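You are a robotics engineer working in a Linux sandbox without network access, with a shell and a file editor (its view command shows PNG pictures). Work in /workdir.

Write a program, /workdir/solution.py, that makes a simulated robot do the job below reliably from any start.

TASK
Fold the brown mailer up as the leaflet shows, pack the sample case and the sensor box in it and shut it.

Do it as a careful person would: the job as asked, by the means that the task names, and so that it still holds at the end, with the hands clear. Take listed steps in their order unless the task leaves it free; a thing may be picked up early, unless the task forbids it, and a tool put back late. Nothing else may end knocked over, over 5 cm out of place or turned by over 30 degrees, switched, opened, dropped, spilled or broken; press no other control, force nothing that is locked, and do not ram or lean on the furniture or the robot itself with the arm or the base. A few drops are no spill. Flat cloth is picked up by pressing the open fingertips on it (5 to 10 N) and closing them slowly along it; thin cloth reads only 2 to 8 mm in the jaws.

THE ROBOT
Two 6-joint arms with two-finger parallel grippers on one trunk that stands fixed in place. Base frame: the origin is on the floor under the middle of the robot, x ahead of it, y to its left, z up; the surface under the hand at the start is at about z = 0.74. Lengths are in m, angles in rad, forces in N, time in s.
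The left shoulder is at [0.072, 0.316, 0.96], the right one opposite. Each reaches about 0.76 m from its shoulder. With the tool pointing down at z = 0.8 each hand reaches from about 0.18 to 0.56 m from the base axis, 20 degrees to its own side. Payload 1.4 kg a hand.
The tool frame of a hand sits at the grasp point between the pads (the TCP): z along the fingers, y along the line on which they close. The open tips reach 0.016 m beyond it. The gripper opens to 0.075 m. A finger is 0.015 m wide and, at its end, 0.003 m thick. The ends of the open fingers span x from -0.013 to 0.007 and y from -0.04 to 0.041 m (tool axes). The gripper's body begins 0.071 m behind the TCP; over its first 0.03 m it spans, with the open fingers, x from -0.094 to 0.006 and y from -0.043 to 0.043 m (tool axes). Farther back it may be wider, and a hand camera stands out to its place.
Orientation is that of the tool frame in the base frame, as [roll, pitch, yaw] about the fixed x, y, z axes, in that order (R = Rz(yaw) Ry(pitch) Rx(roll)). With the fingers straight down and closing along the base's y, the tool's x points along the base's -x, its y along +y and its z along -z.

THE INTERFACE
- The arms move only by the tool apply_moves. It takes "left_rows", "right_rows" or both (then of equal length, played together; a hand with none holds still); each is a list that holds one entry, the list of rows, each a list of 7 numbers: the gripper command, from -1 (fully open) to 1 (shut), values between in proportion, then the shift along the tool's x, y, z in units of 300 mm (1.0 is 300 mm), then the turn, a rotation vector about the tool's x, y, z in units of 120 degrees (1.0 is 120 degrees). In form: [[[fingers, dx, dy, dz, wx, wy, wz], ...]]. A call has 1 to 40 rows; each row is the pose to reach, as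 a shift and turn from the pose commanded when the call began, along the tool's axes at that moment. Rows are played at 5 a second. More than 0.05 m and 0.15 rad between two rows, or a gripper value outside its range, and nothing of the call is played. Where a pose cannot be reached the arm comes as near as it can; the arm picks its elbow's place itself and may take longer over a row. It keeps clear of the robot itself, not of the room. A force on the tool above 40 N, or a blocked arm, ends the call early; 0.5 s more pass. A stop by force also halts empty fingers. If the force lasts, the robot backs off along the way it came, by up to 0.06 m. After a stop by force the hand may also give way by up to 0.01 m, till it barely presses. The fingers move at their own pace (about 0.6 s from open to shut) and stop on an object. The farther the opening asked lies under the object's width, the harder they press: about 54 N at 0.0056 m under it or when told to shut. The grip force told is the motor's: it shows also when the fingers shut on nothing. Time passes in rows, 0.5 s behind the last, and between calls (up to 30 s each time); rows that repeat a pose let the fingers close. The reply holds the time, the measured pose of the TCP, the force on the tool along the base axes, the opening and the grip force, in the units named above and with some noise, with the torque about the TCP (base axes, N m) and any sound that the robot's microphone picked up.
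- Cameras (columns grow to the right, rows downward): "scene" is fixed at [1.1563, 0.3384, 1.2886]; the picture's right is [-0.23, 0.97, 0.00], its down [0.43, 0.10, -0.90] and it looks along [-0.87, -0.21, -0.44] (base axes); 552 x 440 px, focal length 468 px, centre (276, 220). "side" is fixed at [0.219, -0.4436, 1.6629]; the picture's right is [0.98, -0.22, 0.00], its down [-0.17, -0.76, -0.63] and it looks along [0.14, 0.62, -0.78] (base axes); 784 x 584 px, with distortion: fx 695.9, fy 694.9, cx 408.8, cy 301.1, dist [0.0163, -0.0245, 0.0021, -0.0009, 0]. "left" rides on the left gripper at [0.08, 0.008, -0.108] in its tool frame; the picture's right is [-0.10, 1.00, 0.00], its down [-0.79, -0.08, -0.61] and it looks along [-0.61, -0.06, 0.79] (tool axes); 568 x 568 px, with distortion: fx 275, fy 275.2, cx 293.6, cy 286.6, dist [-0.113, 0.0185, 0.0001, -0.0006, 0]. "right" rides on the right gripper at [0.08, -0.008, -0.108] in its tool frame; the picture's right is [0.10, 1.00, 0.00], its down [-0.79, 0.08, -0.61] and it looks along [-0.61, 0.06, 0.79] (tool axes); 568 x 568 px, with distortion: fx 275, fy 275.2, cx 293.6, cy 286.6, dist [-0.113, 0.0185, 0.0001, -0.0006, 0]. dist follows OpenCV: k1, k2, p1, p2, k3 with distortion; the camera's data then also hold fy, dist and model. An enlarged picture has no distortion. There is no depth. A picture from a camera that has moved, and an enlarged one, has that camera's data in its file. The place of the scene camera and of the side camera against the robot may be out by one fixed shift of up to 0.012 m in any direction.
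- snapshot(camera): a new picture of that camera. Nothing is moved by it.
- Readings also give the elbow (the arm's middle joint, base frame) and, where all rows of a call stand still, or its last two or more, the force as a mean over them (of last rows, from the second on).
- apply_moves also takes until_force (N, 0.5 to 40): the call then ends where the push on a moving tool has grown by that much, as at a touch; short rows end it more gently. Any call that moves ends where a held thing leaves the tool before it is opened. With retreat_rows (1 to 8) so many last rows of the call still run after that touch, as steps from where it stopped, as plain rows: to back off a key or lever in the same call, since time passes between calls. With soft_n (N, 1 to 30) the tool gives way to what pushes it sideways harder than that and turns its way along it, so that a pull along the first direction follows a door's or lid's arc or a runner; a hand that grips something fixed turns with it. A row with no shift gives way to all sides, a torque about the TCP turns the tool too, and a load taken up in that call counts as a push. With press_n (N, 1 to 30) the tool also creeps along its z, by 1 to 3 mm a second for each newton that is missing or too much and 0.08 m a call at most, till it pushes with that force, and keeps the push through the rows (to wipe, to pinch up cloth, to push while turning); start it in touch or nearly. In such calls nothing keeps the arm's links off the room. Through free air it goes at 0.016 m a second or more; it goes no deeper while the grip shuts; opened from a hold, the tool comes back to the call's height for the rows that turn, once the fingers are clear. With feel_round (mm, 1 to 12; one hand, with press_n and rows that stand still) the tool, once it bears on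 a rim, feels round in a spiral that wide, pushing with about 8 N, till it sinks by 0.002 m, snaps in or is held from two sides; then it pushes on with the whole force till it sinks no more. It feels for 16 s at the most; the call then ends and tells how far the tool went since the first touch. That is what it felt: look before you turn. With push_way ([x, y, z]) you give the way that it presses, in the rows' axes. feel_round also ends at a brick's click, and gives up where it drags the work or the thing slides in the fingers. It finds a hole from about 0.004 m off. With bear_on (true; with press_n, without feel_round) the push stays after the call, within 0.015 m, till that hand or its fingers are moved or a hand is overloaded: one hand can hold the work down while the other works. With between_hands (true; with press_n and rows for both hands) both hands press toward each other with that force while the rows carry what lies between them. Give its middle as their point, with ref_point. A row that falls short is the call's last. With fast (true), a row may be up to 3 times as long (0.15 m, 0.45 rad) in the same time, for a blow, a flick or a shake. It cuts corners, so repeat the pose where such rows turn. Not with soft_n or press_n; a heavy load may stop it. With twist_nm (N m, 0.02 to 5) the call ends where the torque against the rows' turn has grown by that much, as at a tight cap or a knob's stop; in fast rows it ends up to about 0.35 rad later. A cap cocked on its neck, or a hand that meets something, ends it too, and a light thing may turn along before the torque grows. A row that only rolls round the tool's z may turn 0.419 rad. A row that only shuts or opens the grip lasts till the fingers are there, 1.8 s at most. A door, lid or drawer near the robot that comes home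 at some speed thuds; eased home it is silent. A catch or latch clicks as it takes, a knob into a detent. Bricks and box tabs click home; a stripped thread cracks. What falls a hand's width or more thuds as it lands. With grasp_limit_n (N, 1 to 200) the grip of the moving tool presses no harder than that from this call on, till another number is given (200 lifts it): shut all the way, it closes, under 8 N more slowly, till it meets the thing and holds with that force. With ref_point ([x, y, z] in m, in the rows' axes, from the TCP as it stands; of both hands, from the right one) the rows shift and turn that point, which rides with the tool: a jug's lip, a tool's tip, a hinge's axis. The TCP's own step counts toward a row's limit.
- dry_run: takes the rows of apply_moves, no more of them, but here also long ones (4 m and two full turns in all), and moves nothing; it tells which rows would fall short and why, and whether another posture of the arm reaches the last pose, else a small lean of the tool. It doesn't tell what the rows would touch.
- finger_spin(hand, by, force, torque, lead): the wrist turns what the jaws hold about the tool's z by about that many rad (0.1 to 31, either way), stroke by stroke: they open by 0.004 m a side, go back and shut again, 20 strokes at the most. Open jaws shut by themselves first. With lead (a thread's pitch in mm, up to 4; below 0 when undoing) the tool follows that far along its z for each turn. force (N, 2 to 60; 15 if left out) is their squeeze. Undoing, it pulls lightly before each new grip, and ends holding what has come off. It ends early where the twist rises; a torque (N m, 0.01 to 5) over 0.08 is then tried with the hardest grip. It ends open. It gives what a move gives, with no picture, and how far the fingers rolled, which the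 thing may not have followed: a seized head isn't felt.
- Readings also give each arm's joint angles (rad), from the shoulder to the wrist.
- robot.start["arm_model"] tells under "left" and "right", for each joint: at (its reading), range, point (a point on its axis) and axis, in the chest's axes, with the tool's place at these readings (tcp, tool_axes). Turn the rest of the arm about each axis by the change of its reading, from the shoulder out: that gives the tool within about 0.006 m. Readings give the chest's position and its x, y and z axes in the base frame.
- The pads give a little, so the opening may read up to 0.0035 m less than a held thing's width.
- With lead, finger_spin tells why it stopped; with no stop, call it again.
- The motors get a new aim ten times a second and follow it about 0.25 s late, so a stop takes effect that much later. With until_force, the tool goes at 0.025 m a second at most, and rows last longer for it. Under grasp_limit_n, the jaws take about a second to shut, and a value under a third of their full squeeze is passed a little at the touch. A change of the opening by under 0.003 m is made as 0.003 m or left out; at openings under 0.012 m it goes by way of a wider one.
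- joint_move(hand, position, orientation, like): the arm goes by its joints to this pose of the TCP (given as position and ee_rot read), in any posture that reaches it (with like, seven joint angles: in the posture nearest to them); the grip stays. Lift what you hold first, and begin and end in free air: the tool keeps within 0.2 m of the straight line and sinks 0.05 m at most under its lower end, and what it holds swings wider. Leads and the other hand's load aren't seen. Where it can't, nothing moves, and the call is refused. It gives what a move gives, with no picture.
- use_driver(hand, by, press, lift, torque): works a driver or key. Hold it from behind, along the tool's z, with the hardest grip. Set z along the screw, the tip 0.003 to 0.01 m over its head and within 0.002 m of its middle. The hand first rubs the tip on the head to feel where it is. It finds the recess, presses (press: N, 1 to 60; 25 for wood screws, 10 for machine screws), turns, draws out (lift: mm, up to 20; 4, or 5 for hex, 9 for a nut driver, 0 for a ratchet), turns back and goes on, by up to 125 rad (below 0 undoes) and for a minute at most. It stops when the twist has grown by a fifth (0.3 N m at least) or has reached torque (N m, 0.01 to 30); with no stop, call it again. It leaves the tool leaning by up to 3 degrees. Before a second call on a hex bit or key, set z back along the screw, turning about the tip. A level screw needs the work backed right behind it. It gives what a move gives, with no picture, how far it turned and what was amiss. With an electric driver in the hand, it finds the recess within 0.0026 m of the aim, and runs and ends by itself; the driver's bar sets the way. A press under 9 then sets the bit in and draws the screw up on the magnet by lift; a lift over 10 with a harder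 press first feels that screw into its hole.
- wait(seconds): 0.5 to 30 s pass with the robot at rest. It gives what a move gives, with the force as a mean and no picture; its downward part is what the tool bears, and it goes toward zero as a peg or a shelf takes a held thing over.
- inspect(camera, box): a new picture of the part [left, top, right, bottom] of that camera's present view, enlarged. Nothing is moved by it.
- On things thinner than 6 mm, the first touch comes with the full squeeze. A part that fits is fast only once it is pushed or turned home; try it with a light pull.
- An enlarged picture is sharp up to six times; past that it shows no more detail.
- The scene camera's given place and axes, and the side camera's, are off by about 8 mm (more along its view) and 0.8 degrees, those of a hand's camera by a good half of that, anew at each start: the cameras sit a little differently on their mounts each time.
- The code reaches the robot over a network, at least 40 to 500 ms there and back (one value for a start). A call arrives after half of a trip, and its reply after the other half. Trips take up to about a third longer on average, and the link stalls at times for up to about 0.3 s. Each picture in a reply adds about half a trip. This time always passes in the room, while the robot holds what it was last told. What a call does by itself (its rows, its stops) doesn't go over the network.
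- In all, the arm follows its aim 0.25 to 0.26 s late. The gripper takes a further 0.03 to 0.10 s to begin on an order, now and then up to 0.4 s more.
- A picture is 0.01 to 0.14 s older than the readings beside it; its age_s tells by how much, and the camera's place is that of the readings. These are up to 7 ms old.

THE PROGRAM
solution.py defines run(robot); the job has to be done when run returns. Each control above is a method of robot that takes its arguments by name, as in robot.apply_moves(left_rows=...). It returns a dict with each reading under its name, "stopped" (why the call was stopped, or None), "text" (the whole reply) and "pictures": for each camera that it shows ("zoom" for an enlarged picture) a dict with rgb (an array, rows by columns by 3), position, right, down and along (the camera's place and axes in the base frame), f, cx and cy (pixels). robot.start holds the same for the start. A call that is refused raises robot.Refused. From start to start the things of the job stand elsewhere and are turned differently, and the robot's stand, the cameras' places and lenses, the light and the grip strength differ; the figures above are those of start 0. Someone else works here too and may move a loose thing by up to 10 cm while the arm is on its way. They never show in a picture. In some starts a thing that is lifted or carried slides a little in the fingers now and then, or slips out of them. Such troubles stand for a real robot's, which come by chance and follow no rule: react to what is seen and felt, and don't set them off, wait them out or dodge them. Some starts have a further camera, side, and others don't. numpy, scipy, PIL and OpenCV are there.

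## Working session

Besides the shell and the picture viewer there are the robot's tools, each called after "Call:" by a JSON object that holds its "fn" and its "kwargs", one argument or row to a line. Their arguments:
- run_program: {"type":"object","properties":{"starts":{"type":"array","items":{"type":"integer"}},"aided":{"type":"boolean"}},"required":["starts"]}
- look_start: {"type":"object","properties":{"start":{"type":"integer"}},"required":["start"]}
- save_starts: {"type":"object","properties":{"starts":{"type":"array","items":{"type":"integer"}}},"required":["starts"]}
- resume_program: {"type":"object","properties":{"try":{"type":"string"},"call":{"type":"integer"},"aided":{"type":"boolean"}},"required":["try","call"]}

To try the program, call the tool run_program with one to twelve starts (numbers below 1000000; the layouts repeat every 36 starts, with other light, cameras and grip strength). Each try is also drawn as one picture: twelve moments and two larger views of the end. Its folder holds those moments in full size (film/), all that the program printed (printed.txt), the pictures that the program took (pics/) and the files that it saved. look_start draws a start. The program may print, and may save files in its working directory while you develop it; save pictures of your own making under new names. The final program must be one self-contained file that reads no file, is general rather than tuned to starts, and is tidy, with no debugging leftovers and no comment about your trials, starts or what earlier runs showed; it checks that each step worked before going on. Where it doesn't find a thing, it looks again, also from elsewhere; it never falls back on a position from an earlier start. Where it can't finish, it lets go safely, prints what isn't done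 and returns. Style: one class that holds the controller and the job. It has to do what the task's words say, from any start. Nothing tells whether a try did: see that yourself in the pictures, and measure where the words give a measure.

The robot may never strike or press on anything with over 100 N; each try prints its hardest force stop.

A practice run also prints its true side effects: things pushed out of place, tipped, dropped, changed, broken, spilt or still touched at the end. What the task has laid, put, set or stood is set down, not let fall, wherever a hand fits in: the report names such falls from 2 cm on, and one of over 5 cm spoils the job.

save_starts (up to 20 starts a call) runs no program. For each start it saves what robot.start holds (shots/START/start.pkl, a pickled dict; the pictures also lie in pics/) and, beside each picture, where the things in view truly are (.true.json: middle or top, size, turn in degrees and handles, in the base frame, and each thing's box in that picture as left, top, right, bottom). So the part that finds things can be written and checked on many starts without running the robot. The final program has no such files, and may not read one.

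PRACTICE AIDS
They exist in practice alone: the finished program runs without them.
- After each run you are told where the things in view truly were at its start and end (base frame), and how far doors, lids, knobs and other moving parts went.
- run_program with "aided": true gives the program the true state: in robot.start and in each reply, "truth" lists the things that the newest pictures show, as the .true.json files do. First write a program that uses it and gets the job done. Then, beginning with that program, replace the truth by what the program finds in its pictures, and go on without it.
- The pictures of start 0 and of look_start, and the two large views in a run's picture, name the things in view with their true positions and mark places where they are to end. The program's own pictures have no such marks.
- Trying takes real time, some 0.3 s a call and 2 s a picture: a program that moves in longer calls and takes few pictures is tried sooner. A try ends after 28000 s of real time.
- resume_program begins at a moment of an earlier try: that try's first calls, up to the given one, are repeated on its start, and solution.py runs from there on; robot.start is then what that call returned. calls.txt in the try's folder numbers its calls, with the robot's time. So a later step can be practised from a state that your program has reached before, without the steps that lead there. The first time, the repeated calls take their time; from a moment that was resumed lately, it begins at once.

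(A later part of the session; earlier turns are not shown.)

Call:
{"fn": "run_program", "kwargs": {
  "starts": [56,57,62,64,65,67,69,71,73,111,80,97],
  "aided": true
}}

```text
start 56: the program ran to its end; ended at 886 s after 346 calls; force stops 0; side effects: none; picture: runs/122_start56/film.png
truly, at the start (base frame, m): brown mailer middle [0.319, 0.089, 0.741], turned -106.0 degrees; sample case middle [0.253, 0.493, 0.749], turned 40.0 degrees; brown mailer inside top [0.322, 0.088, 0.743], turned -106.0 degrees; sensor box middle [0.411, -0.365, 0.75], turned 54.0 degrees; brown mailer left inner wall middle [0.377, 0.294, 0.741], turned to 0.0 degrees (shut 90.0, open 0.0); brown mailer left wall top middle [0.367, 0.26, 0.741], turned to 0.0 degrees (shut 90.0, open 0.0); brown mailer left outer wall middle [0.357, 0.225, 0.741], turned to 0.0 degrees (shut 90.0, open 0.0); brown mailer left front ear middle [0.261, 0.246, 0.741], turned to -0.0 degrees (shut 90.0, open 0.0); brown mailer left back ear middle [0.449, 0.192, 0.741], turned to 0.0 degrees (shut 90.0, open 0.0); brown mailer front wall middle [0.224, 0.116, 0.741], turned to 0.0 degrees (shut 90.0, open 0.0); brown mailer back wall middle [0.414, 0.062, 0.741], turned to -0.0 degrees (shut 90.0, open 0.0); brown mailer left lid wing middle [0.542, 0.152, 0.741], turned to 0.0 degrees (shut 90.0, open 0.0); brown mailer right inner wall middle [0.261, -0.115, 0.741], turned to 0.0 degrees (shut 90.0, open 0.0); brown mailer lid middle [0.508, 0.036, 0.741], turned to -0.0 degrees (shut 90.0, open 0.0); brown mailer right front ear middle [0.188, -0.014, 0.741], turned to -0.0 degrees (shut 90.0, open 0.0); brown mailer right outer wall middle [0.28, -0.046, 0.741], turned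 to 0.0 degrees (shut 90.0, open 0.0)
truly, at the end (base frame, m): brown mailer middle [0.375, -0.006, 0.746], turned -90.0 degrees; sample case middle [0.253, 0.493, 0.749], turned 40.0 degrees; brown mailer inside top [0.379, -0.006, 0.747], turned -90.0 degrees; sensor box middle [0.411, -0.365, 0.75], turned 54.0 degrees; brown mailer right inner wall middle [0.38, -0.187, 0.819], turned to 11.9 degrees (shut 90.0, open 0.0); brown mailer left inner wall middle [0.378, 0.186, 0.802], turned to 26.1 degrees (shut 90.0, open 0.0); brown mailer right wall top middle [0.378, -0.167, 0.79], turned to 4.0 degrees (shut 90.0, open 0.0); brown mailer left wall top middle [0.377, 0.164, 0.774], turned to 3.7 degrees (shut 90.0, open 0.0); brown mailer right front ear middle [0.315, -0.123, 0.791], turned to 68.0 degrees (shut 90.0, open 0.0); brown mailer right outer wall middle [0.376, -0.14, 0.767], turned to 40.5 degrees (shut 90.0, open 0.0); brown mailer left front ear middle [0.315, 0.11, 0.791], turned to 68.3 degrees (shut 90.0, open 0.0); brown mailer left outer wall middle [0.376, 0.132, 0.759], turned to 24.3 degrees (shut 90.0, open 0.0); brown mailer right back ear middle [0.463, -0.123, 0.777], turned to 66.2 degrees (shut 90.0, open 0.0); brown mailer left back ear middle [0.463, 0.111, 0.777], turned to 65.3 degrees (shut 90.0, open 0.0); brown mailer right lid wing middle [0.566, -0.128, 0.781], turned to 0.0 degrees (shut 90.0, open 0.0); brown mailer left lid wing middle [0.566, 0.115, 0.781], turned to -0.0 degrees (shut 90.0, open 0.0)
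truly, parts that move: brown mailer left inner wall turns from 90 (shut) to 0 (open) degrees: 0 at the start, 0 to 52.5 on the way, 26.1 at the end; brown mailer left wall top turns from 90 (shut) to 0 (open) degrees: 0 at the start, 0 to 19 on the way, 3.7 at the end; brown mailer left outer wall turns from 90 (shut) to 0 (open) degrees: 0 at the start, 0 to 102.7 on the way, 24.3 at the end; brown mailer left front ear turns from 90 (shut) to 0 (open) degrees: -0 at the start, -0 to 133 on the way, 68.3 at the end; brown mailer left back ear turns from 90 (shut) to 0 (open) degrees: 0 at the start, 0 to 128.2 on the way, 65.3 at the end; brown mailer front wall turns from 90 (shut) to 0 (open) degrees: 0 at the start, 0 to 92 on the way, 53.4 at the end; brown mailer back wall turns from 90 (shut) to 0 (open) degrees: -0 at the start, -0 to 59.7 on the way, 21.3 at the end; brown mailer left lid wing turns from 90 (shut) to 0 (open) degrees: 0 at the start, 0 to 0 on the way, -0 at the end
Trying again to fold the mailer up: the mailer is not where it was.
Trying again to fold the mailer up: the mailer is not where it was.
Trying again to fold the mailer up: the mailer is not where it was.
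Stopped: the back wall is out of reach. Still to do: fold the mailer up, pack the things, shut the lid.

start 57: the program ran to its end; ended at 1062 s after 462 calls; force stops 0; side effects: none; picture: runs/122_start57/film.png
truly, at the start (base frame, m): brown mailer middle [0.345, 0.054, 0.741], turned -127.0 degrees; sample case middle [0.571, 0.337, 0.749], turned -124.0 degrees; brown mailer inside top [0.348, 0.052, 0.743], turned -127.0 degrees; sensor box middle [0.269, -0.27, 0.75], turned 180.0 degrees; brown mailer right back ear middle [0.342, -0.112, 0.741], turned to 0.0 degrees (shut 90.0, open 0.0); brown mailer right outer wall middle [0.26, -0.058, 0.741], turned to 0.0 degrees (shut 90.0, open 0.0); brown mailer right wall top middle [0.239, -0.087, 0.741], turned to 0.0 degrees (shut 90.0, open 0.0); brown mailer right inner wall middle [0.217, -0.115, 0.741], turned to 0.0 degrees (shut 90.0, open 0.0); brown mailer right lid wing middle [0.43, -0.162, 0.741], turned to 0.0 degrees (shut 90.0, open 0.0); brown mailer back wall middle [0.424, -0.005, 0.741], turned to -0.0 degrees (shut 90.0, open 0.0); brown mailer right front ear middle [0.186, 0.005, 0.741], turned to -0.0 degrees (shut 90.0, open 0.0); brown mailer lid middle [0.502, -0.064, 0.741], turned to 0.0 degrees (shut 90.0, open 0.0); brown mailer front wall middle [0.266, 0.114, 0.741], turned to 0.0 degrees (shut 90.0, open 0.0); brown mailer tuck flap middle [0.577, -0.12, 0.741], turned to -0.0 degrees (shut 90.0, open 0.0); brown mailer left back ear middle [0.504, 0.103, 0.741], turned to 0.0 degrees (shut 90.0, open 0.0); brown mailer left outer wall middle [0.43, 0.167, 0.741], turned to 0.0 degrees (shut 90.0, open 0.0)
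truly, at the end (base frame, m): brown mailer middle [0.381, -0.043, 0.741], turned -93.0 degrees; sample case middle [0.351, -0.044, 0.752], turned 88.0 degrees; brown mailer inside top [0.385, -0.043, 0.743], turned -93.0 degrees; sensor box middle [0.421, -0.052, 0.753], turned -92.0 degrees; brown mailer right wall top middle [0.375, -0.148, 0.806], turned to 93.2 degrees (shut 90.0, open 0.0); brown mailer right outer wall middle [0.375, -0.152, 0.774], turned to 89.6 degrees (shut 90.0, open 0.0); brown mailer right lid wing middle [0.375, -0.14, 0.78], turned to 89.1 degrees (shut 90.0, open 0.0); brown mailer right inner wall middle [0.375, -0.144, 0.774], turned to 86.2 degrees (shut 90.0, open 0.0); brown mailer right back ear middle [0.411, -0.15, 0.772], turned to 89.6 degrees (shut 90.0, open 0.0); brown mailer right front ear middle [0.338, -0.146, 0.773], turned to 89.6 degrees (shut 90.0, open 0.0); brown mailer left wall top middle [0.386, 0.062, 0.806], turned to 93.0 degrees (shut 90.0, open 0.0); brown mailer lid middle [0.381, -0.043, 0.804], turned to 90.9 degrees (shut 90.0, open 0.0); brown mailer left outer wall middle [0.387, 0.065, 0.774], turned to 89.6 degrees (shut 90.0, open 0.0); brown mailer left front ear middle [0.35, 0.064, 0.773], turned to 89.6 degrees (shut 90.0, open 0.0); brown mailer left lid wing middle [0.386, 0.054, 0.78], turned to 89.1 degrees (shut 90.0, open 0.0); brown mailer left inner wall middle [0.386, 0.058, 0.774], turned to 86.4 degrees (shut 90.0, open 0.0)
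truly, parts that move: brown mailer right back ear turns from 90 (shut) to 0 (open) degrees: 0 at the start, 0 to 128.9 on the way, 89.6 at the end; brown mailer right outer wall turns from 90 (shut) to 0 (open) degrees: 0 at the start, 0 to 101.8 on the way, 89.6 at the end; brown mailer right wall top turns from 90 (shut) to 0 (open) degrees: 0 at the start, 0 to 99 on the way, 93.2 at the end; brown mailer right inner wall turns from 90 (shut) to 0 (open) degrees: 0 at the start, 0 to 109.5 on the way, 86.2 at the end; brown mailer right lid wing turns from 90 (shut) to 0 (open) degrees: 0 at the start, 0 to 93 on the way, 89.1 at the end; brown mailer back wall turns from 90 (shut) to 0 (open) degrees: -0 at the start, -0 to 92 on the way, 91.2 at the end; brown mailer right front ear turns from 90 (shut) to 0 (open) degrees: -0 at the start, -0 to 133.7 on the way, 89.6 at the end; brown mailer lid turns from 90 (shut) to 0 (open) degrees: 0 at the start, -1.4 to 90.9 on the way, 90.9 at the end
Trying again to shut the lid: the mailer is not where it was.
The mailer is folded, packed and shut.

start 62: the program ran to its end; ended at 795 s after 397 calls; force stops 0; side effects: none; picture: runs/122_start62/film.png
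truly, at the start (base frame, m): brown mailer middle [0.272, -0.018, 0.741], turned -73.0 degrees; sample case middle [0.261, 0.427, 0.749], turned 77.0 degrees; brown mailer inside top [0.275, -0.017, 0.743], turned -73.0 degrees; sensor box middle [0.312, -0.451, 0.75], turned -15.0 degrees; brown mailer left back ear middle [0.327, 0.139, 0.741], turned to 0.0 degrees (shut 90.0, open 0.0); brown mailer left lid wing middle [0.427, 0.155, 0.741], turned to 0.0 degrees (shut 90.0, open 0.0); brown mailer right outer wall middle [0.312, -0.153, 0.741], turned to 0.0 degrees (shut 90.0, open 0.0); brown mailer right wall top middle [0.322, -0.188, 0.741], turned to 0.0 degrees (shut 90.0, open 0.0); brown mailer right inner wall middle [0.332, -0.221, 0.741], turned to 0.0 degrees (shut 90.0, open 0.0); brown mailer right front ear middle [0.216, -0.175, 0.741], turned to -0.0 degrees (shut 90.0, open 0.0); brown mailer left outer wall middle [0.231, 0.117, 0.741], turned to 0.0 degrees (shut 90.0, open 0.0); brown mailer left wall top middle [0.221, 0.151, 0.741], turned to 0.0 degrees (shut 90.0, open 0.0); brown mailer right back ear middle [0.404, -0.12, 0.741], turned to 0.0 degrees (shut 90.0, open 0.0); brown mailer left inner wall middle [0.211, 0.185, 0.741], turned to 0.0 degrees (shut 90.0, open 0.0); brown mailer back wall middle [0.367, 0.01, 0.741], turned to -0.0 degrees (shut 90.0, open 0.0); brown mailer lid middle [0.46, 0.038, 0.741], turned to -0.0 degrees (shut 90.0, open 0.0)
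truly, at the end (base frame, m): brown mailer middle [0.409, -0.004, 0.741], turned -88.0 degrees; sample case middle [0.38, -0.014, 0.752], turned -88.0 degrees; brown mailer inside top [0.413, -0.004, 0.743], turned -88.0 degrees; sensor box middle [0.447, -0.011, 0.753], turned 92.0 degrees; brown mailer right wall top middle [0.413, -0.109, 0.806], turned to 93.7 degrees (shut 90.0, open 0.0); brown mailer left wall top middle [0.404, 0.101, 0.806], turned to 93.0 degrees (shut 90.0, open 0.0); brown mailer right front ear middle [0.376, -0.111, 0.773], turned to 89.6 degrees (shut 90.0, open 0.0); brown mailer right outer wall middle [0.414, -0.112, 0.774], turned to 89.6 degrees (shut 90.0, open 0.0); brown mailer right lid wing middle [0.413, -0.101, 0.78], turned to 89.1 degrees (shut 90.0, open 0.0); brown mailer right inner wall middle [0.413, -0.105, 0.774], turned to 85.7 degrees (shut 90.0, open 0.0); brown mailer left outer wall middle [0.404, 0.104, 0.774], turned to 89.6 degrees (shut 90.0, open 0.0); brown mailer left front ear middle [0.367, 0.099, 0.773], turned to 89.6 degrees (shut 90.0, open 0.0); brown mailer left lid wing middle [0.404, 0.093, 0.78], turned to 89.1 degrees (shut 90.0, open 0.0); brown mailer left inner wall middle [0.405, 0.097, 0.774], turned to 86.4 degrees (shut 90.0, open 0.0); brown mailer right back ear middle [0.449, -0.108, 0.772], turned to 89.6 degrees (shut 90.0, open 0.0); brown mailer left back ear middle [0.44, 0.102, 0.772], turned to 89.6 degrees (shut 90.0, open 0.0)
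truly, parts that move: brown mailer left back ear turns from 90 (shut) to 0 (open) degrees: 0 at the start, 0 to 129.7 on the way, 89.6 at the end; brown mailer left lid wing turns from 90 (shut) to 0 (open) degrees: 0 at the start, -0.3 to 94.1 on the way, 89.1 at the end; brown mailer right outer wall turns from 90 (shut) to 0 (open) degrees: 0 at the start, 0 to 101 on the way, 89.6 at the end; brown mailer right wall top turns from 90 (shut) to 0 (open) degrees: 0 at the start, 0 to 99.1 on the way, 93.7 at the end; brown mailer right inner wall turns from 90 (shut) to 0 (open) degrees: 0 at the start, 0 to 110.5 on the way, 85.7 at the end; brown mailer right front ear turns from 90 (shut) to 0 (open) degrees: -0 at the start, -0 to 133.7 on the way, 89.6 at the end; brown mailer left outer wall turns from 90 (shut) to 0 (open) degrees: 0 at the start, -0.1 to 101.1 on the way, 89.6 at the end; brown mailer left wall top turns from 90 (shut) to 0 (open) degrees: 0 at the start, 0 to 99.1 on the way, 93 at the end
The mailer is folded, packed and shut.

start 64: the program ran to its end; ended at 1080 s after 464 calls; force stops 1, the hardest at 40 N; side effects: none; picture: runs/122_start64/film.png
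truly, at the start (base frame, m): brown mailer middle [0.292, 0.105, 0.741], turned -83.0 degrees; sample case middle [0.237, 0.484, 0.749], turned -169.0 degrees; brown mailer inside top [0.296, 0.106, 0.743], turned -83.0 degrees; sensor box middle [0.485, -0.089, 0.75], turned 179.0 degrees; brown mailer left wall top middle [0.269, 0.281, 0.741], turned to 0.0 degrees (shut 90.0, open 0.0); brown mailer left back ear middle [0.372, 0.252, 0.741], turned to 0.0 degrees (shut 90.0, open 0.0); brown mailer left inner wall middle [0.265, 0.316, 0.741], turned to 0.0 degrees (shut 90.0, open 0.0); brown mailer left outer wall middle [0.274, 0.245, 0.741], turned to 0.0 degrees (shut 90.0, open 0.0); brown mailer left lid wing middle [0.473, 0.251, 0.741], turned to 0.0 degrees (shut 90.0, open 0.0); brown mailer left front ear middle [0.178, 0.227, 0.741], turned to -0.0 degrees (shut 90.0, open 0.0); brown mailer back wall middle [0.39, 0.118, 0.741], turned to -0.0 degrees (shut 90.0, open 0.0); brown mailer lid middle [0.487, 0.13, 0.741], turned to -0.0 degrees (shut 90.0, open 0.0); brown mailer front wall middle [0.194, 0.093, 0.741], turned to 0.0 degrees (shut 90.0, open 0.0); brown mailer right inner wall middle [0.319, -0.105, 0.741], turned to 0.0 degrees (shut 90.0, open 0.0); brown mailer tuck flap middle [0.58, 0.142, 0.741], turned to -0.0 degrees (shut 90.0, open 0.0); brown mailer right wall top middle [0.314, -0.07, 0.741], turned to 0.0 degrees (shut 90.0, open 0.0)
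truly, at the end (base frame, m): brown mailer middle [0.398, -0.006, 0.741], turned -89.0 degrees; sample case middle [0.383, 0.015, 0.752], turned 93.0 degrees; brown mailer inside top [0.402, -0.006, 0.743], turned -89.0 degrees; sensor box middle [0.436, 0.013, 0.753], turned -88.0 degrees; brown mailer right wall top middle [0.399, -0.111, 0.806], turned to 93.9 degrees (shut 90.0, open 0.0); brown mailer left wall top middle [0.397, 0.099, 0.806], turned to 93.0 degrees (shut 90.0, open 0.0); brown mailer right outer wall middle [0.399, -0.114, 0.774], turned to 89.6 degrees (shut 90.0, open 0.0); brown mailer right front ear middle [0.362, -0.111, 0.773], turned to 89.6 degrees (shut 90.0, open 0.0); brown mailer right lid wing middle [0.399, -0.103, 0.78], turned to 89.0 degrees (shut 90.0, open 0.0); brown mailer right inner wall middle [0.399, -0.107, 0.774], turned to 85.5 degrees (shut 90.0, open 0.0); brown mailer right back ear middle [0.435, -0.11, 0.772], turned to 89.6 degrees (shut 90.0, open 0.0); brown mailer left outer wall middle [0.397, 0.103, 0.774], turned to 89.6 degrees (shut 90.0, open 0.0); brown mailer left front ear middle [0.36, 0.099, 0.773], turned to 89.6 degrees (shut 90.0, open 0.0); brown mailer left lid wing middle [0.396, 0.092, 0.78], turned to 89.1 degrees (shut 90.0, open 0.0); brown mailer left inner wall middle [0.397, 0.096, 0.774], turned to 86.3 degrees (shut 90.0, open 0.0); brown mailer left back ear middle [0.433, 0.1, 0.772], turned to 89.6 degrees (shut 90.0, open 0.0)
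truly, parts that move: brown mailer left wall top turns from 90 (shut) to 0 (open) degrees: 0 at the start, 0 to 98.9 on the way, 93 at the end; brown mailer left back ear turns from 90 (shut) to 0 (open) degrees: 0 at the start, 0 to 127.8 on the way, 89.6 at the end; brown mailer left inner wall turns from 90 (shut) to 0 (open) degrees: 0 at the start, 0 to 107.1 on the way, 86.3 at the end; brown mailer left outer wall turns from 90 (shut) to 0 (open) degrees: 0 at the start, 0 to 101.5 on the way, 89.6 at the end; brown mailer left lid wing turns from 90 (shut) to 0 (open) degrees: 0 at the start, 0 to 96.5 on the way, 89.1 at the end; brown mailer left front ear turns from 90 (shut) to 0 (open) degrees: -0 at the start, -0 to 132.6 on the way, 89.6 at the end; brown mailer back wall turns from 90 (shut) to 0 (open) degrees: -0 at the start, -0.2 to 91.9 on the way, 91.2 at the end; brown mailer lid turns from 90 (shut) to 0 (open) degrees: -0 at the start, -1.2 to 90.6 on the way, 90.6 at the end
Trying again to fold the mailer up: a hand met something: stopped in row 6 (right hand): the force on the tool passed its limit at 40 N (the readings are from after the stop); the commanded pose is now the measured one.
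The mailer is folded, packed and shut.

start 65: the program ran to its end; ended at 1107 s after 525 calls; force stops 0; side effects: none; picture: runs/122_start65/film.png
truly, at the start (base frame, m): brown mailer middle [0.347, 0.041, 0.741], turned -101.0 degrees; sample case middle [0.436, 0.375, 0.749], turned -109.0 degrees; brown mailer inside top [0.351, 0.041, 0.743], turned -101.0 degrees; sensor box middle [0.382, -0.423, 0.75], turned -60.0 degrees; brown mailer left front ear middle [0.276, 0.192, 0.741], turned to -0.0 degrees (shut 90.0, open 0.0); brown mailer left outer wall middle [0.373, 0.18, 0.741], turned to 0.0 degrees (shut 90.0, open 0.0); brown mailer left wall top middle [0.38, 0.215, 0.741], turned to 0.0 degrees (shut 90.0, open 0.0); brown mailer front wall middle [0.25, 0.06, 0.741], turned to 0.0 degrees (shut 90.0, open 0.0); brown mailer left inner wall middle [0.386, 0.25, 0.741], turned to 0.0 degrees (shut 90.0, open 0.0); brown mailer left back ear middle [0.468, 0.156, 0.741], turned to 0.0 degrees (shut 90.0, open 0.0); brown mailer back wall middle [0.445, 0.023, 0.741], turned to -0.0 degrees (shut 90.0, open 0.0); brown mailer right front ear middle [0.226, -0.073, 0.741], turned to -0.0 degrees (shut 90.0, open 0.0); brown mailer right outer wall middle [0.321, -0.097, 0.741], turned to 0.0 degrees (shut 90.0, open 0.0); brown mailer right inner wall middle [0.308, -0.167, 0.741], turned to 0.0 degrees (shut 90.0, open 0.0); brown mailer left lid wing middle [0.564, 0.124, 0.741], turned to 0.0 degrees (shut 90.0, open 0.0); brown mailer lid middle [0.54, 0.005, 0.741], turned to -0.0 degrees (shut 90.0, open 0.0)
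truly, at the end (base frame, m): brown mailer middle [0.365, -0.009, 0.742], turned -92.0 degrees; sample case middle [0.436, 0.375, 0.749], turned -109.0 degrees; brown mailer inside top [0.369, -0.009, 0.743], turned -92.0 degrees; sensor box middle [0.382, -0.423, 0.75], turned -60.0 degrees; brown mailer right inner wall middle [0.359, -0.19, 0.813], turned to 22.0 degrees (shut 90.0, open 0.0); brown mailer left inner wall middle [0.372, 0.196, 0.777], turned to 11.6 degrees (shut 90.0, open 0.0); brown mailer right wall top middle [0.36, -0.172, 0.783], turned to 1.4 degrees (shut 90.0, open 0.0); brown mailer left wall top middle [0.371, 0.166, 0.759], turned to 5.0 degrees (shut 90.0, open 0.0); brown mailer right back ear middle [0.432, -0.128, 0.783], turned to 66.3 degrees (shut 90.0, open 0.0); brown mailer right lid wing middle [0.524, -0.136, 0.831], turned to -0.3 degrees (shut 90.0, open 0.0); brown mailer right outer wall middle [0.361, -0.143, 0.761], turned to 36.9 degrees (shut 90.0, open 0.0); brown mailer right front ear middle [0.298, -0.123, 0.783], turned to 67.0 degrees (shut 90.0, open 0.0); brown mailer left back ear middle [0.443, 0.112, 0.78], turned to 51.3 degrees (shut 90.0, open 0.0); brown mailer left front ear middle [0.306, 0.11, 0.783], turned to 67.0 degrees (shut 90.0, open 0.0); brown mailer left outer wall middle [0.37, 0.131, 0.75], turned to 14.9 degrees (shut 90.0, open 0.0); brown mailer left lid wing middle [0.532, 0.107, 0.831], turned to 0.0 degrees (shut 90.0, open 0.0)
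truly, parts that move: brown mailer left front ear turns from 90 (shut) to 0 (open) degrees: -0 at the start, -0 to 132.4 on the way, 67 at the end; brown mailer left outer wall turns from 90 (shut) to 0 (open) degrees: 0 at the start, 0 to 101.6 on the way, 14.9 at the end; brown mailer left wall top turns from 90 (shut) to 0 (open) degrees: 0 at the start, 0 to 18.2 on the way, 5 at the end; brown mailer front wall turns from 90 (shut) to 0 (open) degrees: 0 at the start, 0 to 92 on the way, 53.4 at the end; brown mailer left inner wall turns from 90 (shut) to 0 (open) degrees: 0 at the start, 0 to 29.9 on the way, 11.6 at the end; brown mailer left back ear turns from 90 (shut) to 0 (open) degrees: 0 at the start, 0 to 128.4 on the way, 51.3 at the end; brown mailer back wall turns from 90 (shut) to 0 (open) degrees: -0 at the start, -0 to 92 on the way, 42.9 at the end; brown mailer right front ear turns from 90 (shut) to 0 (open) degrees: -0 at the start, -0 to 132.2 on the way, 67 at the end
Trying again to fold the mailer up: the mailer is not where it was.
Trying again to fold the mailer up: the right side wall has been pressed flat.
Trying again to fold the mailer up: the mailer is not where it was.
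Stopped: the mailer is not where it was. Still to do: fold the mailer up, pack the things, shut the lid.

start 67: the program ran to its end; ended at 948 s after 411 calls; force stops 0; side effects: none; picture: runs/122_start67/film.png
truly, at the start (base frame, m): brown mailer middle [0.38, -0.007, 0.741], turned -78.0 degrees; sample case middle [0.467, 0.326, 0.749], turned 150.0 degrees; brown mailer inside top [0.384, -0.006, 0.743], turned -78.0 degrees; sensor box middle [0.428, -0.388, 0.75], turned 50.0 degrees; brown mailer right front ear middle [0.314, -0.159, 0.741], turned to -0.0 degrees (shut 90.0, open 0.0); brown mailer left outer wall middle [0.35, 0.131, 0.741], turned to 0.0 degrees (shut 90.0, open 0.0); brown mailer right outer wall middle [0.41, -0.145, 0.741], turned to 0.0 degrees (shut 90.0, open 0.0); brown mailer right wall top middle [0.418, -0.18, 0.741], turned to 0.0 degrees (shut 90.0, open 0.0); brown mailer left front ear middle [0.256, 0.104, 0.741], turned to -0.0 degrees (shut 90.0, open 0.0); brown mailer left wall top middle [0.343, 0.166, 0.741], turned to 0.0 degrees (shut 90.0, open 0.0); brown mailer right inner wall middle [0.426, -0.214, 0.741], turned to 0.0 degrees (shut 90.0, open 0.0); brown mailer left inner wall middle [0.335, 0.2, 0.741], turned to 0.0 degrees (shut 90.0, open 0.0); brown mailer left back ear middle [0.447, 0.146, 0.741], turned to 0.0 degrees (shut 90.0, open 0.0); brown mailer front wall middle [0.284, -0.028, 0.741], turned to 0.0 degrees (shut 90.0, open 0.0); brown mailer right back ear middle [0.505, -0.118, 0.741], turned to 0.0 degrees (shut 90.0, open 0.0); brown mailer back wall middle [0.477, 0.014, 0.741], turned to -0.0 degrees (shut 90.0, open 0.0)
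truly, at the end (base frame, m): brown mailer middle [0.4, -0.005, 0.741], turned -85.0 degrees; sample case middle [0.374, -0.012, 0.752], turned 96.0 degrees; brown mailer inside top [0.404, -0.005, 0.743], turned -85.0 degrees; sensor box middle [0.439, -0.014, 0.753], turned -85.0 degrees; brown mailer right wall top middle [0.408, -0.11, 0.806], turned to 93.1 degrees (shut 90.0, open 0.0); brown mailer left wall top middle [0.391, 0.1, 0.806], turned to 93.4 degrees (shut 90.0, open 0.0); brown mailer right front ear middle [0.372, -0.113, 0.773], turned to 89.6 degrees (shut 90.0, open 0.0); brown mailer right outer wall middle [0.409, -0.113, 0.774], turned to 89.6 degrees (shut 90.0, open 0.0); brown mailer left outer wall middle [0.391, 0.103, 0.774], turned to 89.6 degrees (shut 90.0, open 0.0); brown mailer right lid wing middle [0.408, -0.102, 0.78], turned to 89.1 degrees (shut 90.0, open 0.0); brown mailer right inner wall middle [0.408, -0.106, 0.774], turned to 86.3 degrees (shut 90.0, open 0.0); brown mailer left lid wing middle [0.391, 0.092, 0.78], turned to 89.1 degrees (shut 90.0, open 0.0); brown mailer left inner wall middle [0.391, 0.096, 0.774], turned to 85.9 degrees (shut 90.0, open 0.0); brown mailer left back ear middle [0.427, 0.103, 0.772], turned to 89.6 degrees (shut 90.0, open 0.0); brown mailer left front ear middle [0.354, 0.097, 0.773], turned to 89.6 degrees (shut 90.0, open 0.0); brown mailer right back ear middle [0.444, -0.107, 0.772], turned to 89.6 degrees (shut 90.0, open 0.0)
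truly, parts that move: brown mailer right front ear turns from 90 (shut) to 0 (open) degrees: -0 at the start, -0 to 131.6 on the way, 89.6 at the end; brown mailer left outer wall turns from 90 (shut) to 0 (open) degrees: 0 at the start, 0 to 100.3 on the way, 89.6 at the end; brown mailer right outer wall turns from 90 (shut) to 0 (open) degrees: 0 at the start, 0 to 101.1 on the way, 89.6 at the end; brown mailer right wall top turns from 90 (shut) to 0 (open) degrees: 0 at the start, 0 to 99 on the way, 93.1 at the end; brown mailer left front ear turns from 90 (shut) to 0 (open) degrees: -0 at the start, -0 to 130.4 on the way, 89.6 at the end; brown mailer left wall top turns from 90 (shut) to 0 (open) degrees: 0 at the start, 0 to 99.1 on the way, 93.4 at the end; brown mailer right inner wall turns from 90 (shut) to 0 (open) degrees: 0 at the start, 0 to 110.2 on the way, 86.3 at the end; brown mailer left inner wall turns from 90 (shut) to 0 (open) degrees: 0 at the start, 0 to 110 on the way, 85.9 at the end
The mailer is folded, packed and shut.

start 69: the program ran to its end; ended at 865 s after 422 calls; force stops 0; side effects: none; picture: runs/122_start69/film.png
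truly, at the start (base frame, m): brown mailer middle [0.356, 0.027, 0.741], turned -83.0 degrees; sample case middle [0.545, 0.278, 0.749], turned 50.0 degrees; brown mailer inside top [0.36, 0.028, 0.743], turned -83.0 degrees; sensor box middle [0.305, -0.309, 0.75], turned -151.0 degrees; brown mailer left wall top middle [0.333, 0.203, 0.741], turned to 0.0 degrees (shut 90.0, open 0.0); brown mailer left inner wall middle [0.329, 0.238, 0.741], turned to 0.0 degrees (shut 90.0, open 0.0); brown mailer left outer wall middle [0.338, 0.167, 0.741], turned to 0.0 degrees (shut 90.0, open 0.0); brown mailer left back ear middle [0.436, 0.174, 0.741], turned to 0.0 degrees (shut 90.0, open 0.0); brown mailer right front ear middle [0.276, -0.119, 0.741], turned to -0.0 degrees (shut 90.0, open 0.0); brown mailer right outer wall middle [0.374, -0.112, 0.741], turned to 0.0 degrees (shut 90.0, open 0.0); brown mailer right wall top middle [0.379, -0.148, 0.741], turned to 0.0 degrees (shut 90.0, open 0.0); brown mailer right inner wall middle [0.383, -0.183, 0.741], turned to 0.0 degrees (shut 90.0, open 0.0); brown mailer left front ear middle [0.242, 0.149, 0.741], turned to -0.0 degrees (shut 90.0, open 0.0); brown mailer left lid wing middle [0.537, 0.173, 0.741], turned to 0.0 degrees (shut 90.0, open 0.0); brown mailer front wall middle [0.258, 0.015, 0.741], turned to 0.0 degrees (shut 90.0, open 0.0); brown mailer back wall middle [0.454, 0.04, 0.741], turned to -0.0 degrees (shut 90.0, open 0.0)
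truly, at the end (base frame, m): brown mailer middle [0.4, -0.003, 0.741], turned -87.0 degrees; sample case middle [0.37, -0.01, 0.752], turned -88.0 degrees; brown mailer inside top [0.404, -0.003, 0.743], turned -87.0 degrees; sensor box middle [0.44, -0.008, 0.753], turned -88.0 degrees; brown mailer right wall top middle [0.405, -0.108, 0.806], turned to 93.3 degrees (shut 90.0, open 0.0); brown mailer left wall top middle [0.395, 0.102, 0.806], turned to 93.1 degrees (shut 90.0, open 0.0); brown mailer right outer wall middle [0.405, -0.111, 0.774], turned to 89.6 degrees (shut 90.0, open 0.0); brown mailer right front ear middle [0.368, -0.11, 0.773], turned to 89.6 degrees (shut 90.0, open 0.0); brown mailer left outer wall middle [0.395, 0.105, 0.774], turned to 89.6 degrees (shut 90.0, open 0.0); brown mailer right lid wing middle [0.404, -0.1, 0.78], turned to 89.1 degrees (shut 90.0, open 0.0); brown mailer right inner wall middle [0.405, -0.104, 0.774], turned to 86.1 degrees (shut 90.0, open 0.0); brown mailer left lid wing middle [0.395, 0.094, 0.78], turned to 89.1 degrees (shut 90.0, open 0.0); brown mailer left front ear middle [0.358, 0.1, 0.773], turned to 89.6 degrees (shut 90.0, open 0.0); brown mailer left inner wall middle [0.396, 0.098, 0.774], turned to 86.3 degrees (shut 90.0, open 0.0); brown mailer left back ear middle [0.431, 0.104, 0.772], turned to 89.6 degrees (shut 90.0, open 0.0); brown mailer right back ear middle [0.441, -0.106, 0.772], turned to 89.6 degrees (shut 90.0, open 0.0)
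truly, parts that move: brown mailer left wall top turns from 90 (shut) to 0 (open) degrees: 0 at the start, 0 to 99.3 on the way, 93.1 at the end; brown mailer left inner wall turns from 90 (shut) to 0 (open) degrees: 0 at the start, 0 to 108.7 on the way, 86.3 at the end; brown mailer left outer wall turns from 90 (shut) to 0 (open) degrees: 0 at the start, 0 to 101.9 on the way, 89.6 at the end; brown mailer left back ear turns from 90 (shut) to 0 (open) degrees: 0 at the start, 0 to 129.3 on the way, 89.6 at the end; brown mailer right front ear turns from 90 (shut) to 0 (open) degrees: -0 at the start, -0 to 133.1 on the way, 89.6 at the end; brown mailer right outer wall turns from 90 (shut) to 0 (open) degrees: 0 at the start, 0 to 101.7 on the way, 89.6 at the end; brown mailer right wall top turns from 90 (shut) to 0 (open) degrees: 0 at the start, 0 to 99.3 on the way, 93.3 at the end; brown mailer right inner wall turns from 90 (shut) to 0 (open) degrees: 0 at the start, 0 to 105.6 on the way, 86.1 at the end
The mailer is folded, packed and shut.

start 71: the program ran to its end; ended at 898 s after 427 calls; force stops 0; side effects: none; picture: runs/122_start71/film.png
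truly, at the start (base frame, m): brown mailer middle [0.27, 0.041, 0.741], turned -77.0 degrees; sample case middle [0.529, 0.268, 0.749], turned 15.0 degrees; brown mailer inside top [0.274, 0.042, 0.743], turned -77.0 degrees; sensor box middle [0.283, -0.339, 0.75], turned 29.0 degrees; brown mailer right wall top middle [0.31, -0.131, 0.741], turned to 0.0 degrees (shut 90.0, open 0.0); brown mailer right inner wall middle [0.318, -0.165, 0.741], turned to 0.0 degrees (shut 90.0, open 0.0); brown mailer right outer wall middle [0.302, -0.096, 0.741], turned to 0.0 degrees (shut 90.0, open 0.0); brown mailer right front ear middle [0.205, -0.112, 0.741], turned to -0.0 degrees (shut 90.0, open 0.0); brown mailer right back ear middle [0.396, -0.068, 0.741], turned to 0.0 degrees (shut 90.0, open 0.0); brown mailer front wall middle [0.174, 0.019, 0.741], turned to 0.0 degrees (shut 90.0, open 0.0); brown mailer back wall middle [0.367, 0.064, 0.741], turned to -0.0 degrees (shut 90.0, open 0.0); brown mailer right lid wing middle [0.49, -0.033, 0.741], turned to 0.0 degrees (shut 90.0, open 0.0); brown mailer left inner wall middle [0.223, 0.248, 0.741], turned to 0.0 degrees (shut 90.0, open 0.0); brown mailer lid middle [0.462, 0.085, 0.741], turned to -0.0 degrees (shut 90.0, open 0.0); brown mailer left wall top middle [0.231, 0.214, 0.741], turned to 0.0 degrees (shut 90.0, open 0.0); brown mailer left back ear middle [0.335, 0.195, 0.741], turned to 0.0 degrees (shut 90.0, open 0.0)
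truly, at the end (base frame, m): brown mailer middle [0.401, -0.006, 0.741], turned -87.0 degrees; sample case middle [0.387, -0.012, 0.752], turned -86.0 degrees; brown mailer inside top [0.405, -0.006, 0.743], turned -87.0 degrees; sensor box middle [0.441, -0.011, 0.753], turned 96.0 degrees; brown mailer right wall top middle [0.407, -0.111, 0.806], turned to 93.7 degrees (shut 90.0, open 0.0); brown mailer left wall top middle [0.395, 0.099, 0.806], turned to 93.5 degrees (shut 90.0, open 0.0); brown mailer right outer wall middle [0.407, -0.114, 0.774], turned to 89.6 degrees (shut 90.0, open 0.0); brown mailer right front ear middle [0.37, -0.113, 0.773], turned to 89.6 degrees (shut 90.0, open 0.0); brown mailer right lid wing middle [0.406, -0.103, 0.78], turned to 89.1 degrees (shut 90.0, open 0.0); brown mailer right inner wall middle [0.407, -0.107, 0.774], turned to 85.6 degrees (shut 90.0, open 0.0); brown mailer left outer wall middle [0.395, 0.102, 0.774], turned to 89.6 degrees (shut 90.0, open 0.0); brown mailer left lid wing middle [0.395, 0.091, 0.78], turned to 89.1 degrees (shut 90.0, open 0.0); brown mailer right back ear middle [0.443, -0.109, 0.772], turned to 89.6 degrees (shut 90.0, open 0.0); brown mailer left front ear middle [0.358, 0.097, 0.773], turned to 89.6 degrees (shut 90.0, open 0.0); brown mailer left inner wall middle [0.396, 0.095, 0.774], turned to 85.9 degrees (shut 90.0, open 0.0); brown mailer left back ear middle [0.431, 0.101, 0.772], turned to 89.6 degrees (shut 90.0, open 0.0)
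truly, parts that move: brown mailer right wall top turns from 90 (shut) to 0 (open) degrees: 0 at the start, 0 to 98.5 on the way, 93.7 at the end; brown mailer right inner wall turns from 90 (shut) to 0 (open) degrees: 0 at the start, 0 to 110.9 on the way, 85.6 at the end; brown mailer right outer wall turns from 90 (shut) to 0 (open) degrees: 0 at the start, 0 to 100.7 on the way, 89.6 at the end; brown mailer right front ear turns from 90 (shut) to 0 (open) degrees: -0 at the start, -0 to 132.6 on the way, 89.6 at the end; brown mailer right back ear turns from 90 (shut) to 0 (open) degrees: 0 at the start, 0 to 128.9 on the way, 89.6 at the end; brown mailer front wall turns from 90 (shut) to 0 (open) degrees: 0 at the start, 0 to 92 on the way, 89.2 at the end; brown mailer back wall turns from 90 (shut) to 0 (open) degrees: -0 at the start, -0.1 to 92 on the way, 91.2 at the end; brown mailer right lid wing turns from 90 (shut) to 0 (open) degrees: 0 at the start, -0.6 to 93.7 on the way, 89.1 at the end
The mailer is folded, packed and shut.

start 73: the program ran to its end; ended at 858 s after 407 calls; force stops 0; side effects: none; picture: runs/122_start73/film.png
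truly, at the start (base frame, m): brown mailer middle [0.411, 0.107, 0.741], turned 25.0 degrees; sample case middle [0.464, 0.479, 0.749], turned -102.0 degrees; brown mailer inside top [0.41, 0.11, 0.743], turned 25.0 degrees; sensor box middle [0.478, -0.228, 0.75], turned -177.0 degrees; brown mailer left back ear middle [0.248, 0.137, 0.741], turned to 0.0 degrees (shut 90.0, open 0.0); brown mailer left lid wing middle [0.217, 0.233, 0.741], turned to 0.0 degrees (shut 90.0, open 0.0); brown mailer back wall middle [0.369, 0.196, 0.741], turned to -0.0 degrees (shut 90.0, open 0.0); brown mailer lid middle [0.327, 0.284, 0.741], turned to 0.0 degrees (shut 90.0, open 0.0); brown mailer left outer wall middle [0.284, 0.046, 0.741], turned to 0.0 degrees (shut 90.0, open 0.0); brown mailer left wall top middle [0.252, 0.03, 0.741], turned to 0.0 degrees (shut 90.0, open 0.0); brown mailer left inner wall middle [0.22, 0.015, 0.741], turned to 0.0 degrees (shut 90.0, open 0.0); brown mailer tuck flap middle [0.287, 0.369, 0.741], turned to -0.0 degrees (shut 90.0, open 0.0); brown mailer right lid wing middle [0.436, 0.337, 0.741], turned to 0.0 degrees (shut 90.0, open 0.0); brown mailer right back ear middle [0.491, 0.253, 0.741], turned to 0.0 degrees (shut 90.0, open 0.0); brown mailer left front ear middle [0.332, -0.04, 0.741], turned to -0.0 degrees (shut 90.0, open 0.0); brown mailer front wall middle [0.454, 0.017, 0.741], turned to 0.0 degrees (shut 90.0, open 0.0)
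truly, at the end (base frame, m): brown mailer middle [0.401, -0.002, 0.741], turned -89.0 degrees; sample case middle [0.371, -0.005, 0.752], turned 91.0 degrees; brown mailer inside top [0.405, -0.001, 0.743], turned -89.0 degrees; sensor box middle [0.439, -0.006, 0.753], turned -89.0 degrees; brown mailer right wall top middle [0.402, -0.107, 0.806], turned to 93.1 degrees (shut 90.0, open 0.0); brown mailer left wall top middle [0.4, 0.104, 0.806], turned to 93.4 degrees (shut 90.0, open 0.0); brown mailer right outer wall middle [0.402, -0.11, 0.774], turned to 89.6 degrees (shut 90.0, open 0.0); brown mailer left outer wall middle [0.4, 0.107, 0.774], turned to 89.6 degrees (shut 90.0, open 0.0); brown mailer right front ear middle [0.365, -0.107, 0.773], turned to 89.6 degrees (shut 90.0, open 0.0); brown mailer right lid wing middle [0.402, -0.099, 0.78], turned to 89.1 degrees (shut 90.0, open 0.0); brown mailer left front ear middle [0.363, 0.103, 0.773], turned to 89.6 degrees (shut 90.0, open 0.0); brown mailer left lid wing middle [0.4, 0.096, 0.78], turned to 89.1 degrees (shut 90.0, open 0.0); brown mailer right inner wall middle [0.402, -0.103, 0.774], turned to 86.3 degrees (shut 90.0, open 0.0); brown mailer left inner wall middle [0.4, 0.1, 0.774], turned to 86.0 degrees (shut 90.0, open 0.0); brown mailer right back ear middle [0.438, -0.106, 0.772], turned to 89.6 degrees (shut 90.0, open 0.0); brown mailer left back ear middle [0.436, 0.104, 0.772], turned to 89.6 degrees (shut 90.0, open 0.0)
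truly, parts that move: brown mailer left back ear turns from 90 (shut) to 0 (open) degrees: 0 at the start, 0 to 128.1 on the way, 89.6 at the end; brown mailer left lid wing turns from 90 (shut) to 0 (open) degrees: 0 at the start, 0 to 95.1 on the way, 89.1 at the end; brown mailer back wall turns from 90 (shut) to 0 (open) degrees: -0 at the start, -0 to 92 on the way, 91.2 at the end; brown mailer lid turns from 90 (shut) to 0 (open) degrees: 0 at the start, -1.4 to 90.9 on the way, 90.9 at the end; brown mailer left outer wall turns from 90 (shut) to 0 (open) degrees: 0 at the start, 0 to 100.2 on the way, 89.6 at the end; brown mailer left wall top turns from 90 (shut) to 0 (open) degrees: 0 at the start, 0 to 98.7 on the way, 93.4 at the end; brown mailer left inner wall turns from 90 (shut) to 0 (open) degrees: 0 at the start, 0 to 110.4 on the way, 86 at the end; brown mailer tuck flap turns from 90 (shut) to 0 (open) degrees: -0 at the start, -0.6 to 127.3 on the way, 88.8 at the end
The mailer is folded, packed and shut.

start 111: the program ran to its end; ended at 953 s after 452 calls; force stops 0; side effects: none; picture: runs/122_start111/film.png
truly, at the start (base frame, m): brown mailer middle [0.397, 0.145, 0.741], turned 21.0 degrees; sample case middle [0.482, 0.517, 0.749], turned 35.0 degrees; brown mailer inside top [0.396, 0.148, 0.743], turned 21.0 degrees; sensor box middle [0.437, -0.248, 0.75], turned -94.0 degrees; brown mailer lid middle [0.326, 0.328, 0.741], turned to 0.0 degrees (shut 90.0, open 0.0); brown mailer back wall middle [0.361, 0.237, 0.741], turned to -0.0 degrees (shut 90.0, open 0.0); brown mailer left front ear middle [0.307, 0.005, 0.741], turned to -0.0 degrees (shut 90.0, open 0.0); brown mailer left lid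 wing middle [0.212, 0.285, 0.741], turned to 0.0 degrees (shut 90.0, open 0.0); brown mailer left back ear middle [0.236, 0.187, 0.741], turned to 0.0 degrees (shut 90.0, open 0.0); brown mailer left wall top middle [0.233, 0.08, 0.741], turned to 0.0 degrees (shut 90.0, open 0.0); brown mailer left inner wall middle [0.2, 0.067, 0.741], turned to 0.0 degrees (shut 90.0, open 0.0); brown mailer tuck flap middle [0.292, 0.415, 0.741], turned to -0.0 degrees (shut 90.0, open 0.0); brown mailer left outer wall middle [0.266, 0.093, 0.741], turned to 0.0 degrees (shut 90.0, open 0.0); brown mailer right lid wing middle [0.438, 0.373, 0.741], turned to 0.0 degrees (shut 90.0, open 0.0); brown mailer right back ear middle [0.487, 0.285, 0.741], turned to 0.0 degrees (shut 90.0, open 0.0); brown mailer front wall middle [0.433, 0.053, 0.741], turned to 0.0 degrees (shut 90.0, open 0.0)
truly, at the end (base frame, m): brown mailer middle [0.405, -0.005, 0.741], turned -87.0 degrees; sample case middle [0.376, -0.022, 0.752], turned -86.0 degrees; brown mailer inside top [0.409, -0.004, 0.743], turned -87.0 degrees; sensor box middle [0.444, -0.013, 0.753], turned -87.0 degrees; brown mailer right wall top middle [0.41, -0.11, 0.806], turned to 93.8 degrees (shut 90.0, open 0.0); brown mailer left wall top middle [0.4, 0.1, 0.806], turned to 93.0 degrees (shut 90.0, open 0.0); brown mailer right outer wall middle [0.41, -0.113, 0.774], turned to 89.6 degrees (shut 90.0, open 0.0); brown mailer right front ear middle [0.373, -0.111, 0.773], turned to 89.6 degrees (shut 90.0, open 0.0); brown mailer left outer wall middle [0.4, 0.104, 0.774], turned to 89.6 degrees (shut 90.0, open 0.0); brown mailer right lid wing middle [0.41, -0.102, 0.78], turned to 89.1 degrees (shut 90.0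, open 0.0); brown mailer right inner wall middle [0.41, -0.106, 0.774], turned to 85.5 degrees (shut 90.0, open 0.0); brown mailer left lid wing middle [0.4, 0.093, 0.78], turned to 89.1 degrees (shut 90.0, open 0.0); brown mailer left front ear middle [0.363, 0.099, 0.773], turned to 89.6 degrees (shut 90.0, open 0.0); brown mailer left inner wall middle [0.4, 0.097, 0.774], turned to 86.4 degrees (shut 90.0, open 0.0); brown mailer left back ear middle [0.436, 0.102, 0.772], turned to 89.6 degrees (shut 90.0, open 0.0); brown mailer right back ear middle [0.446, -0.108, 0.772], turned to 89.6 degrees (shut 90.0, open 0.0)
truly, parts that move: brown mailer lid turns from 90 (shut) to 0 (open) degrees: 0 at the start, -1.2 to 90.9 on the way, 90.9 at the end; brown mailer back wall turns from 90 (shut) to 0 (open) degrees: -0 at the start, -0 to 92 on the way, 91.2 at the end; brown mailer left front ear turns from 90 (shut) to 0 (open) degrees: -0 at the start, -0 to 132.7 on the way, 89.6 at the end; brown mailer left lid wing turns from 90 (shut) to 0 (open) degrees: 0 at the start, -0.8 to 94.1 on the way, 89.1 at the end; brown mailer left back ear turns from 90 (shut) to 0 (open) degrees: 0 at the start, 0 to 128.2 on the way, 89.6 at the end; brown mailer left wall top turns from 90 (shut) to 0 (open) degrees: 0 at the start, 0 to 99.2 on the way, 93 at the end; brown mailer left inner wall turns from 90 (shut) to 0 (open) degrees: 0 at the start, 0 to 108.5 on the way, 86.4 at the end; brown mailer tuck flap turns from 90 (shut) to 0 (open) degrees: -0 at the start, -0 to 126.9 on the way, 88.8 at the end
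Trying again to pack the things: the sample case does not come to lie in its place.
The mailer is folded, packed and shut.

start 80: the program ran to its end; ended at 1097 s after 470 calls; force stops 0; side effects: none; picture: runs/122_start80/film.png
truly, at the start (base frame, m): brown mailer middle [0.535, 0.203, 0.741], turned 97.0 degrees; sample case middle [0.545, 0.495, 0.749], turned -177.0 degrees; brown mailer inside top [0.531, 0.202, 0.743], turned 97.0 degrees; sensor box middle [0.704, -0.14, 0.75], turned 39.0 degrees; brown mailer right lid wing middle [0.324, 0.299, 0.741], turned to 0.0 degrees (shut 90.0, open 0.0); brown mailer right back ear middle [0.421, 0.325, 0.741], turned to 0.0 degrees (shut 90.0, open 0.0); brown mailer right inner wall middle [0.509, 0.413, 0.741], turned to 0.0 degrees (shut 90.0, open 0.0); brown mailer right wall top middle [0.513, 0.378, 0.741], turned to 0.0 degrees (shut 90.0, open 0.0); brown mailer tuck flap middle [0.247, 0.168, 0.741], turned to -0.0 degrees (shut 90.0, open 0.0); brown mailer right outer wall middle [0.518, 0.343, 0.741], turned to 0.0 degrees (shut 90.0, open 0.0); brown mailer lid middle [0.34, 0.179, 0.741], turned to -0.0 degrees (shut 90.0, open 0.0)
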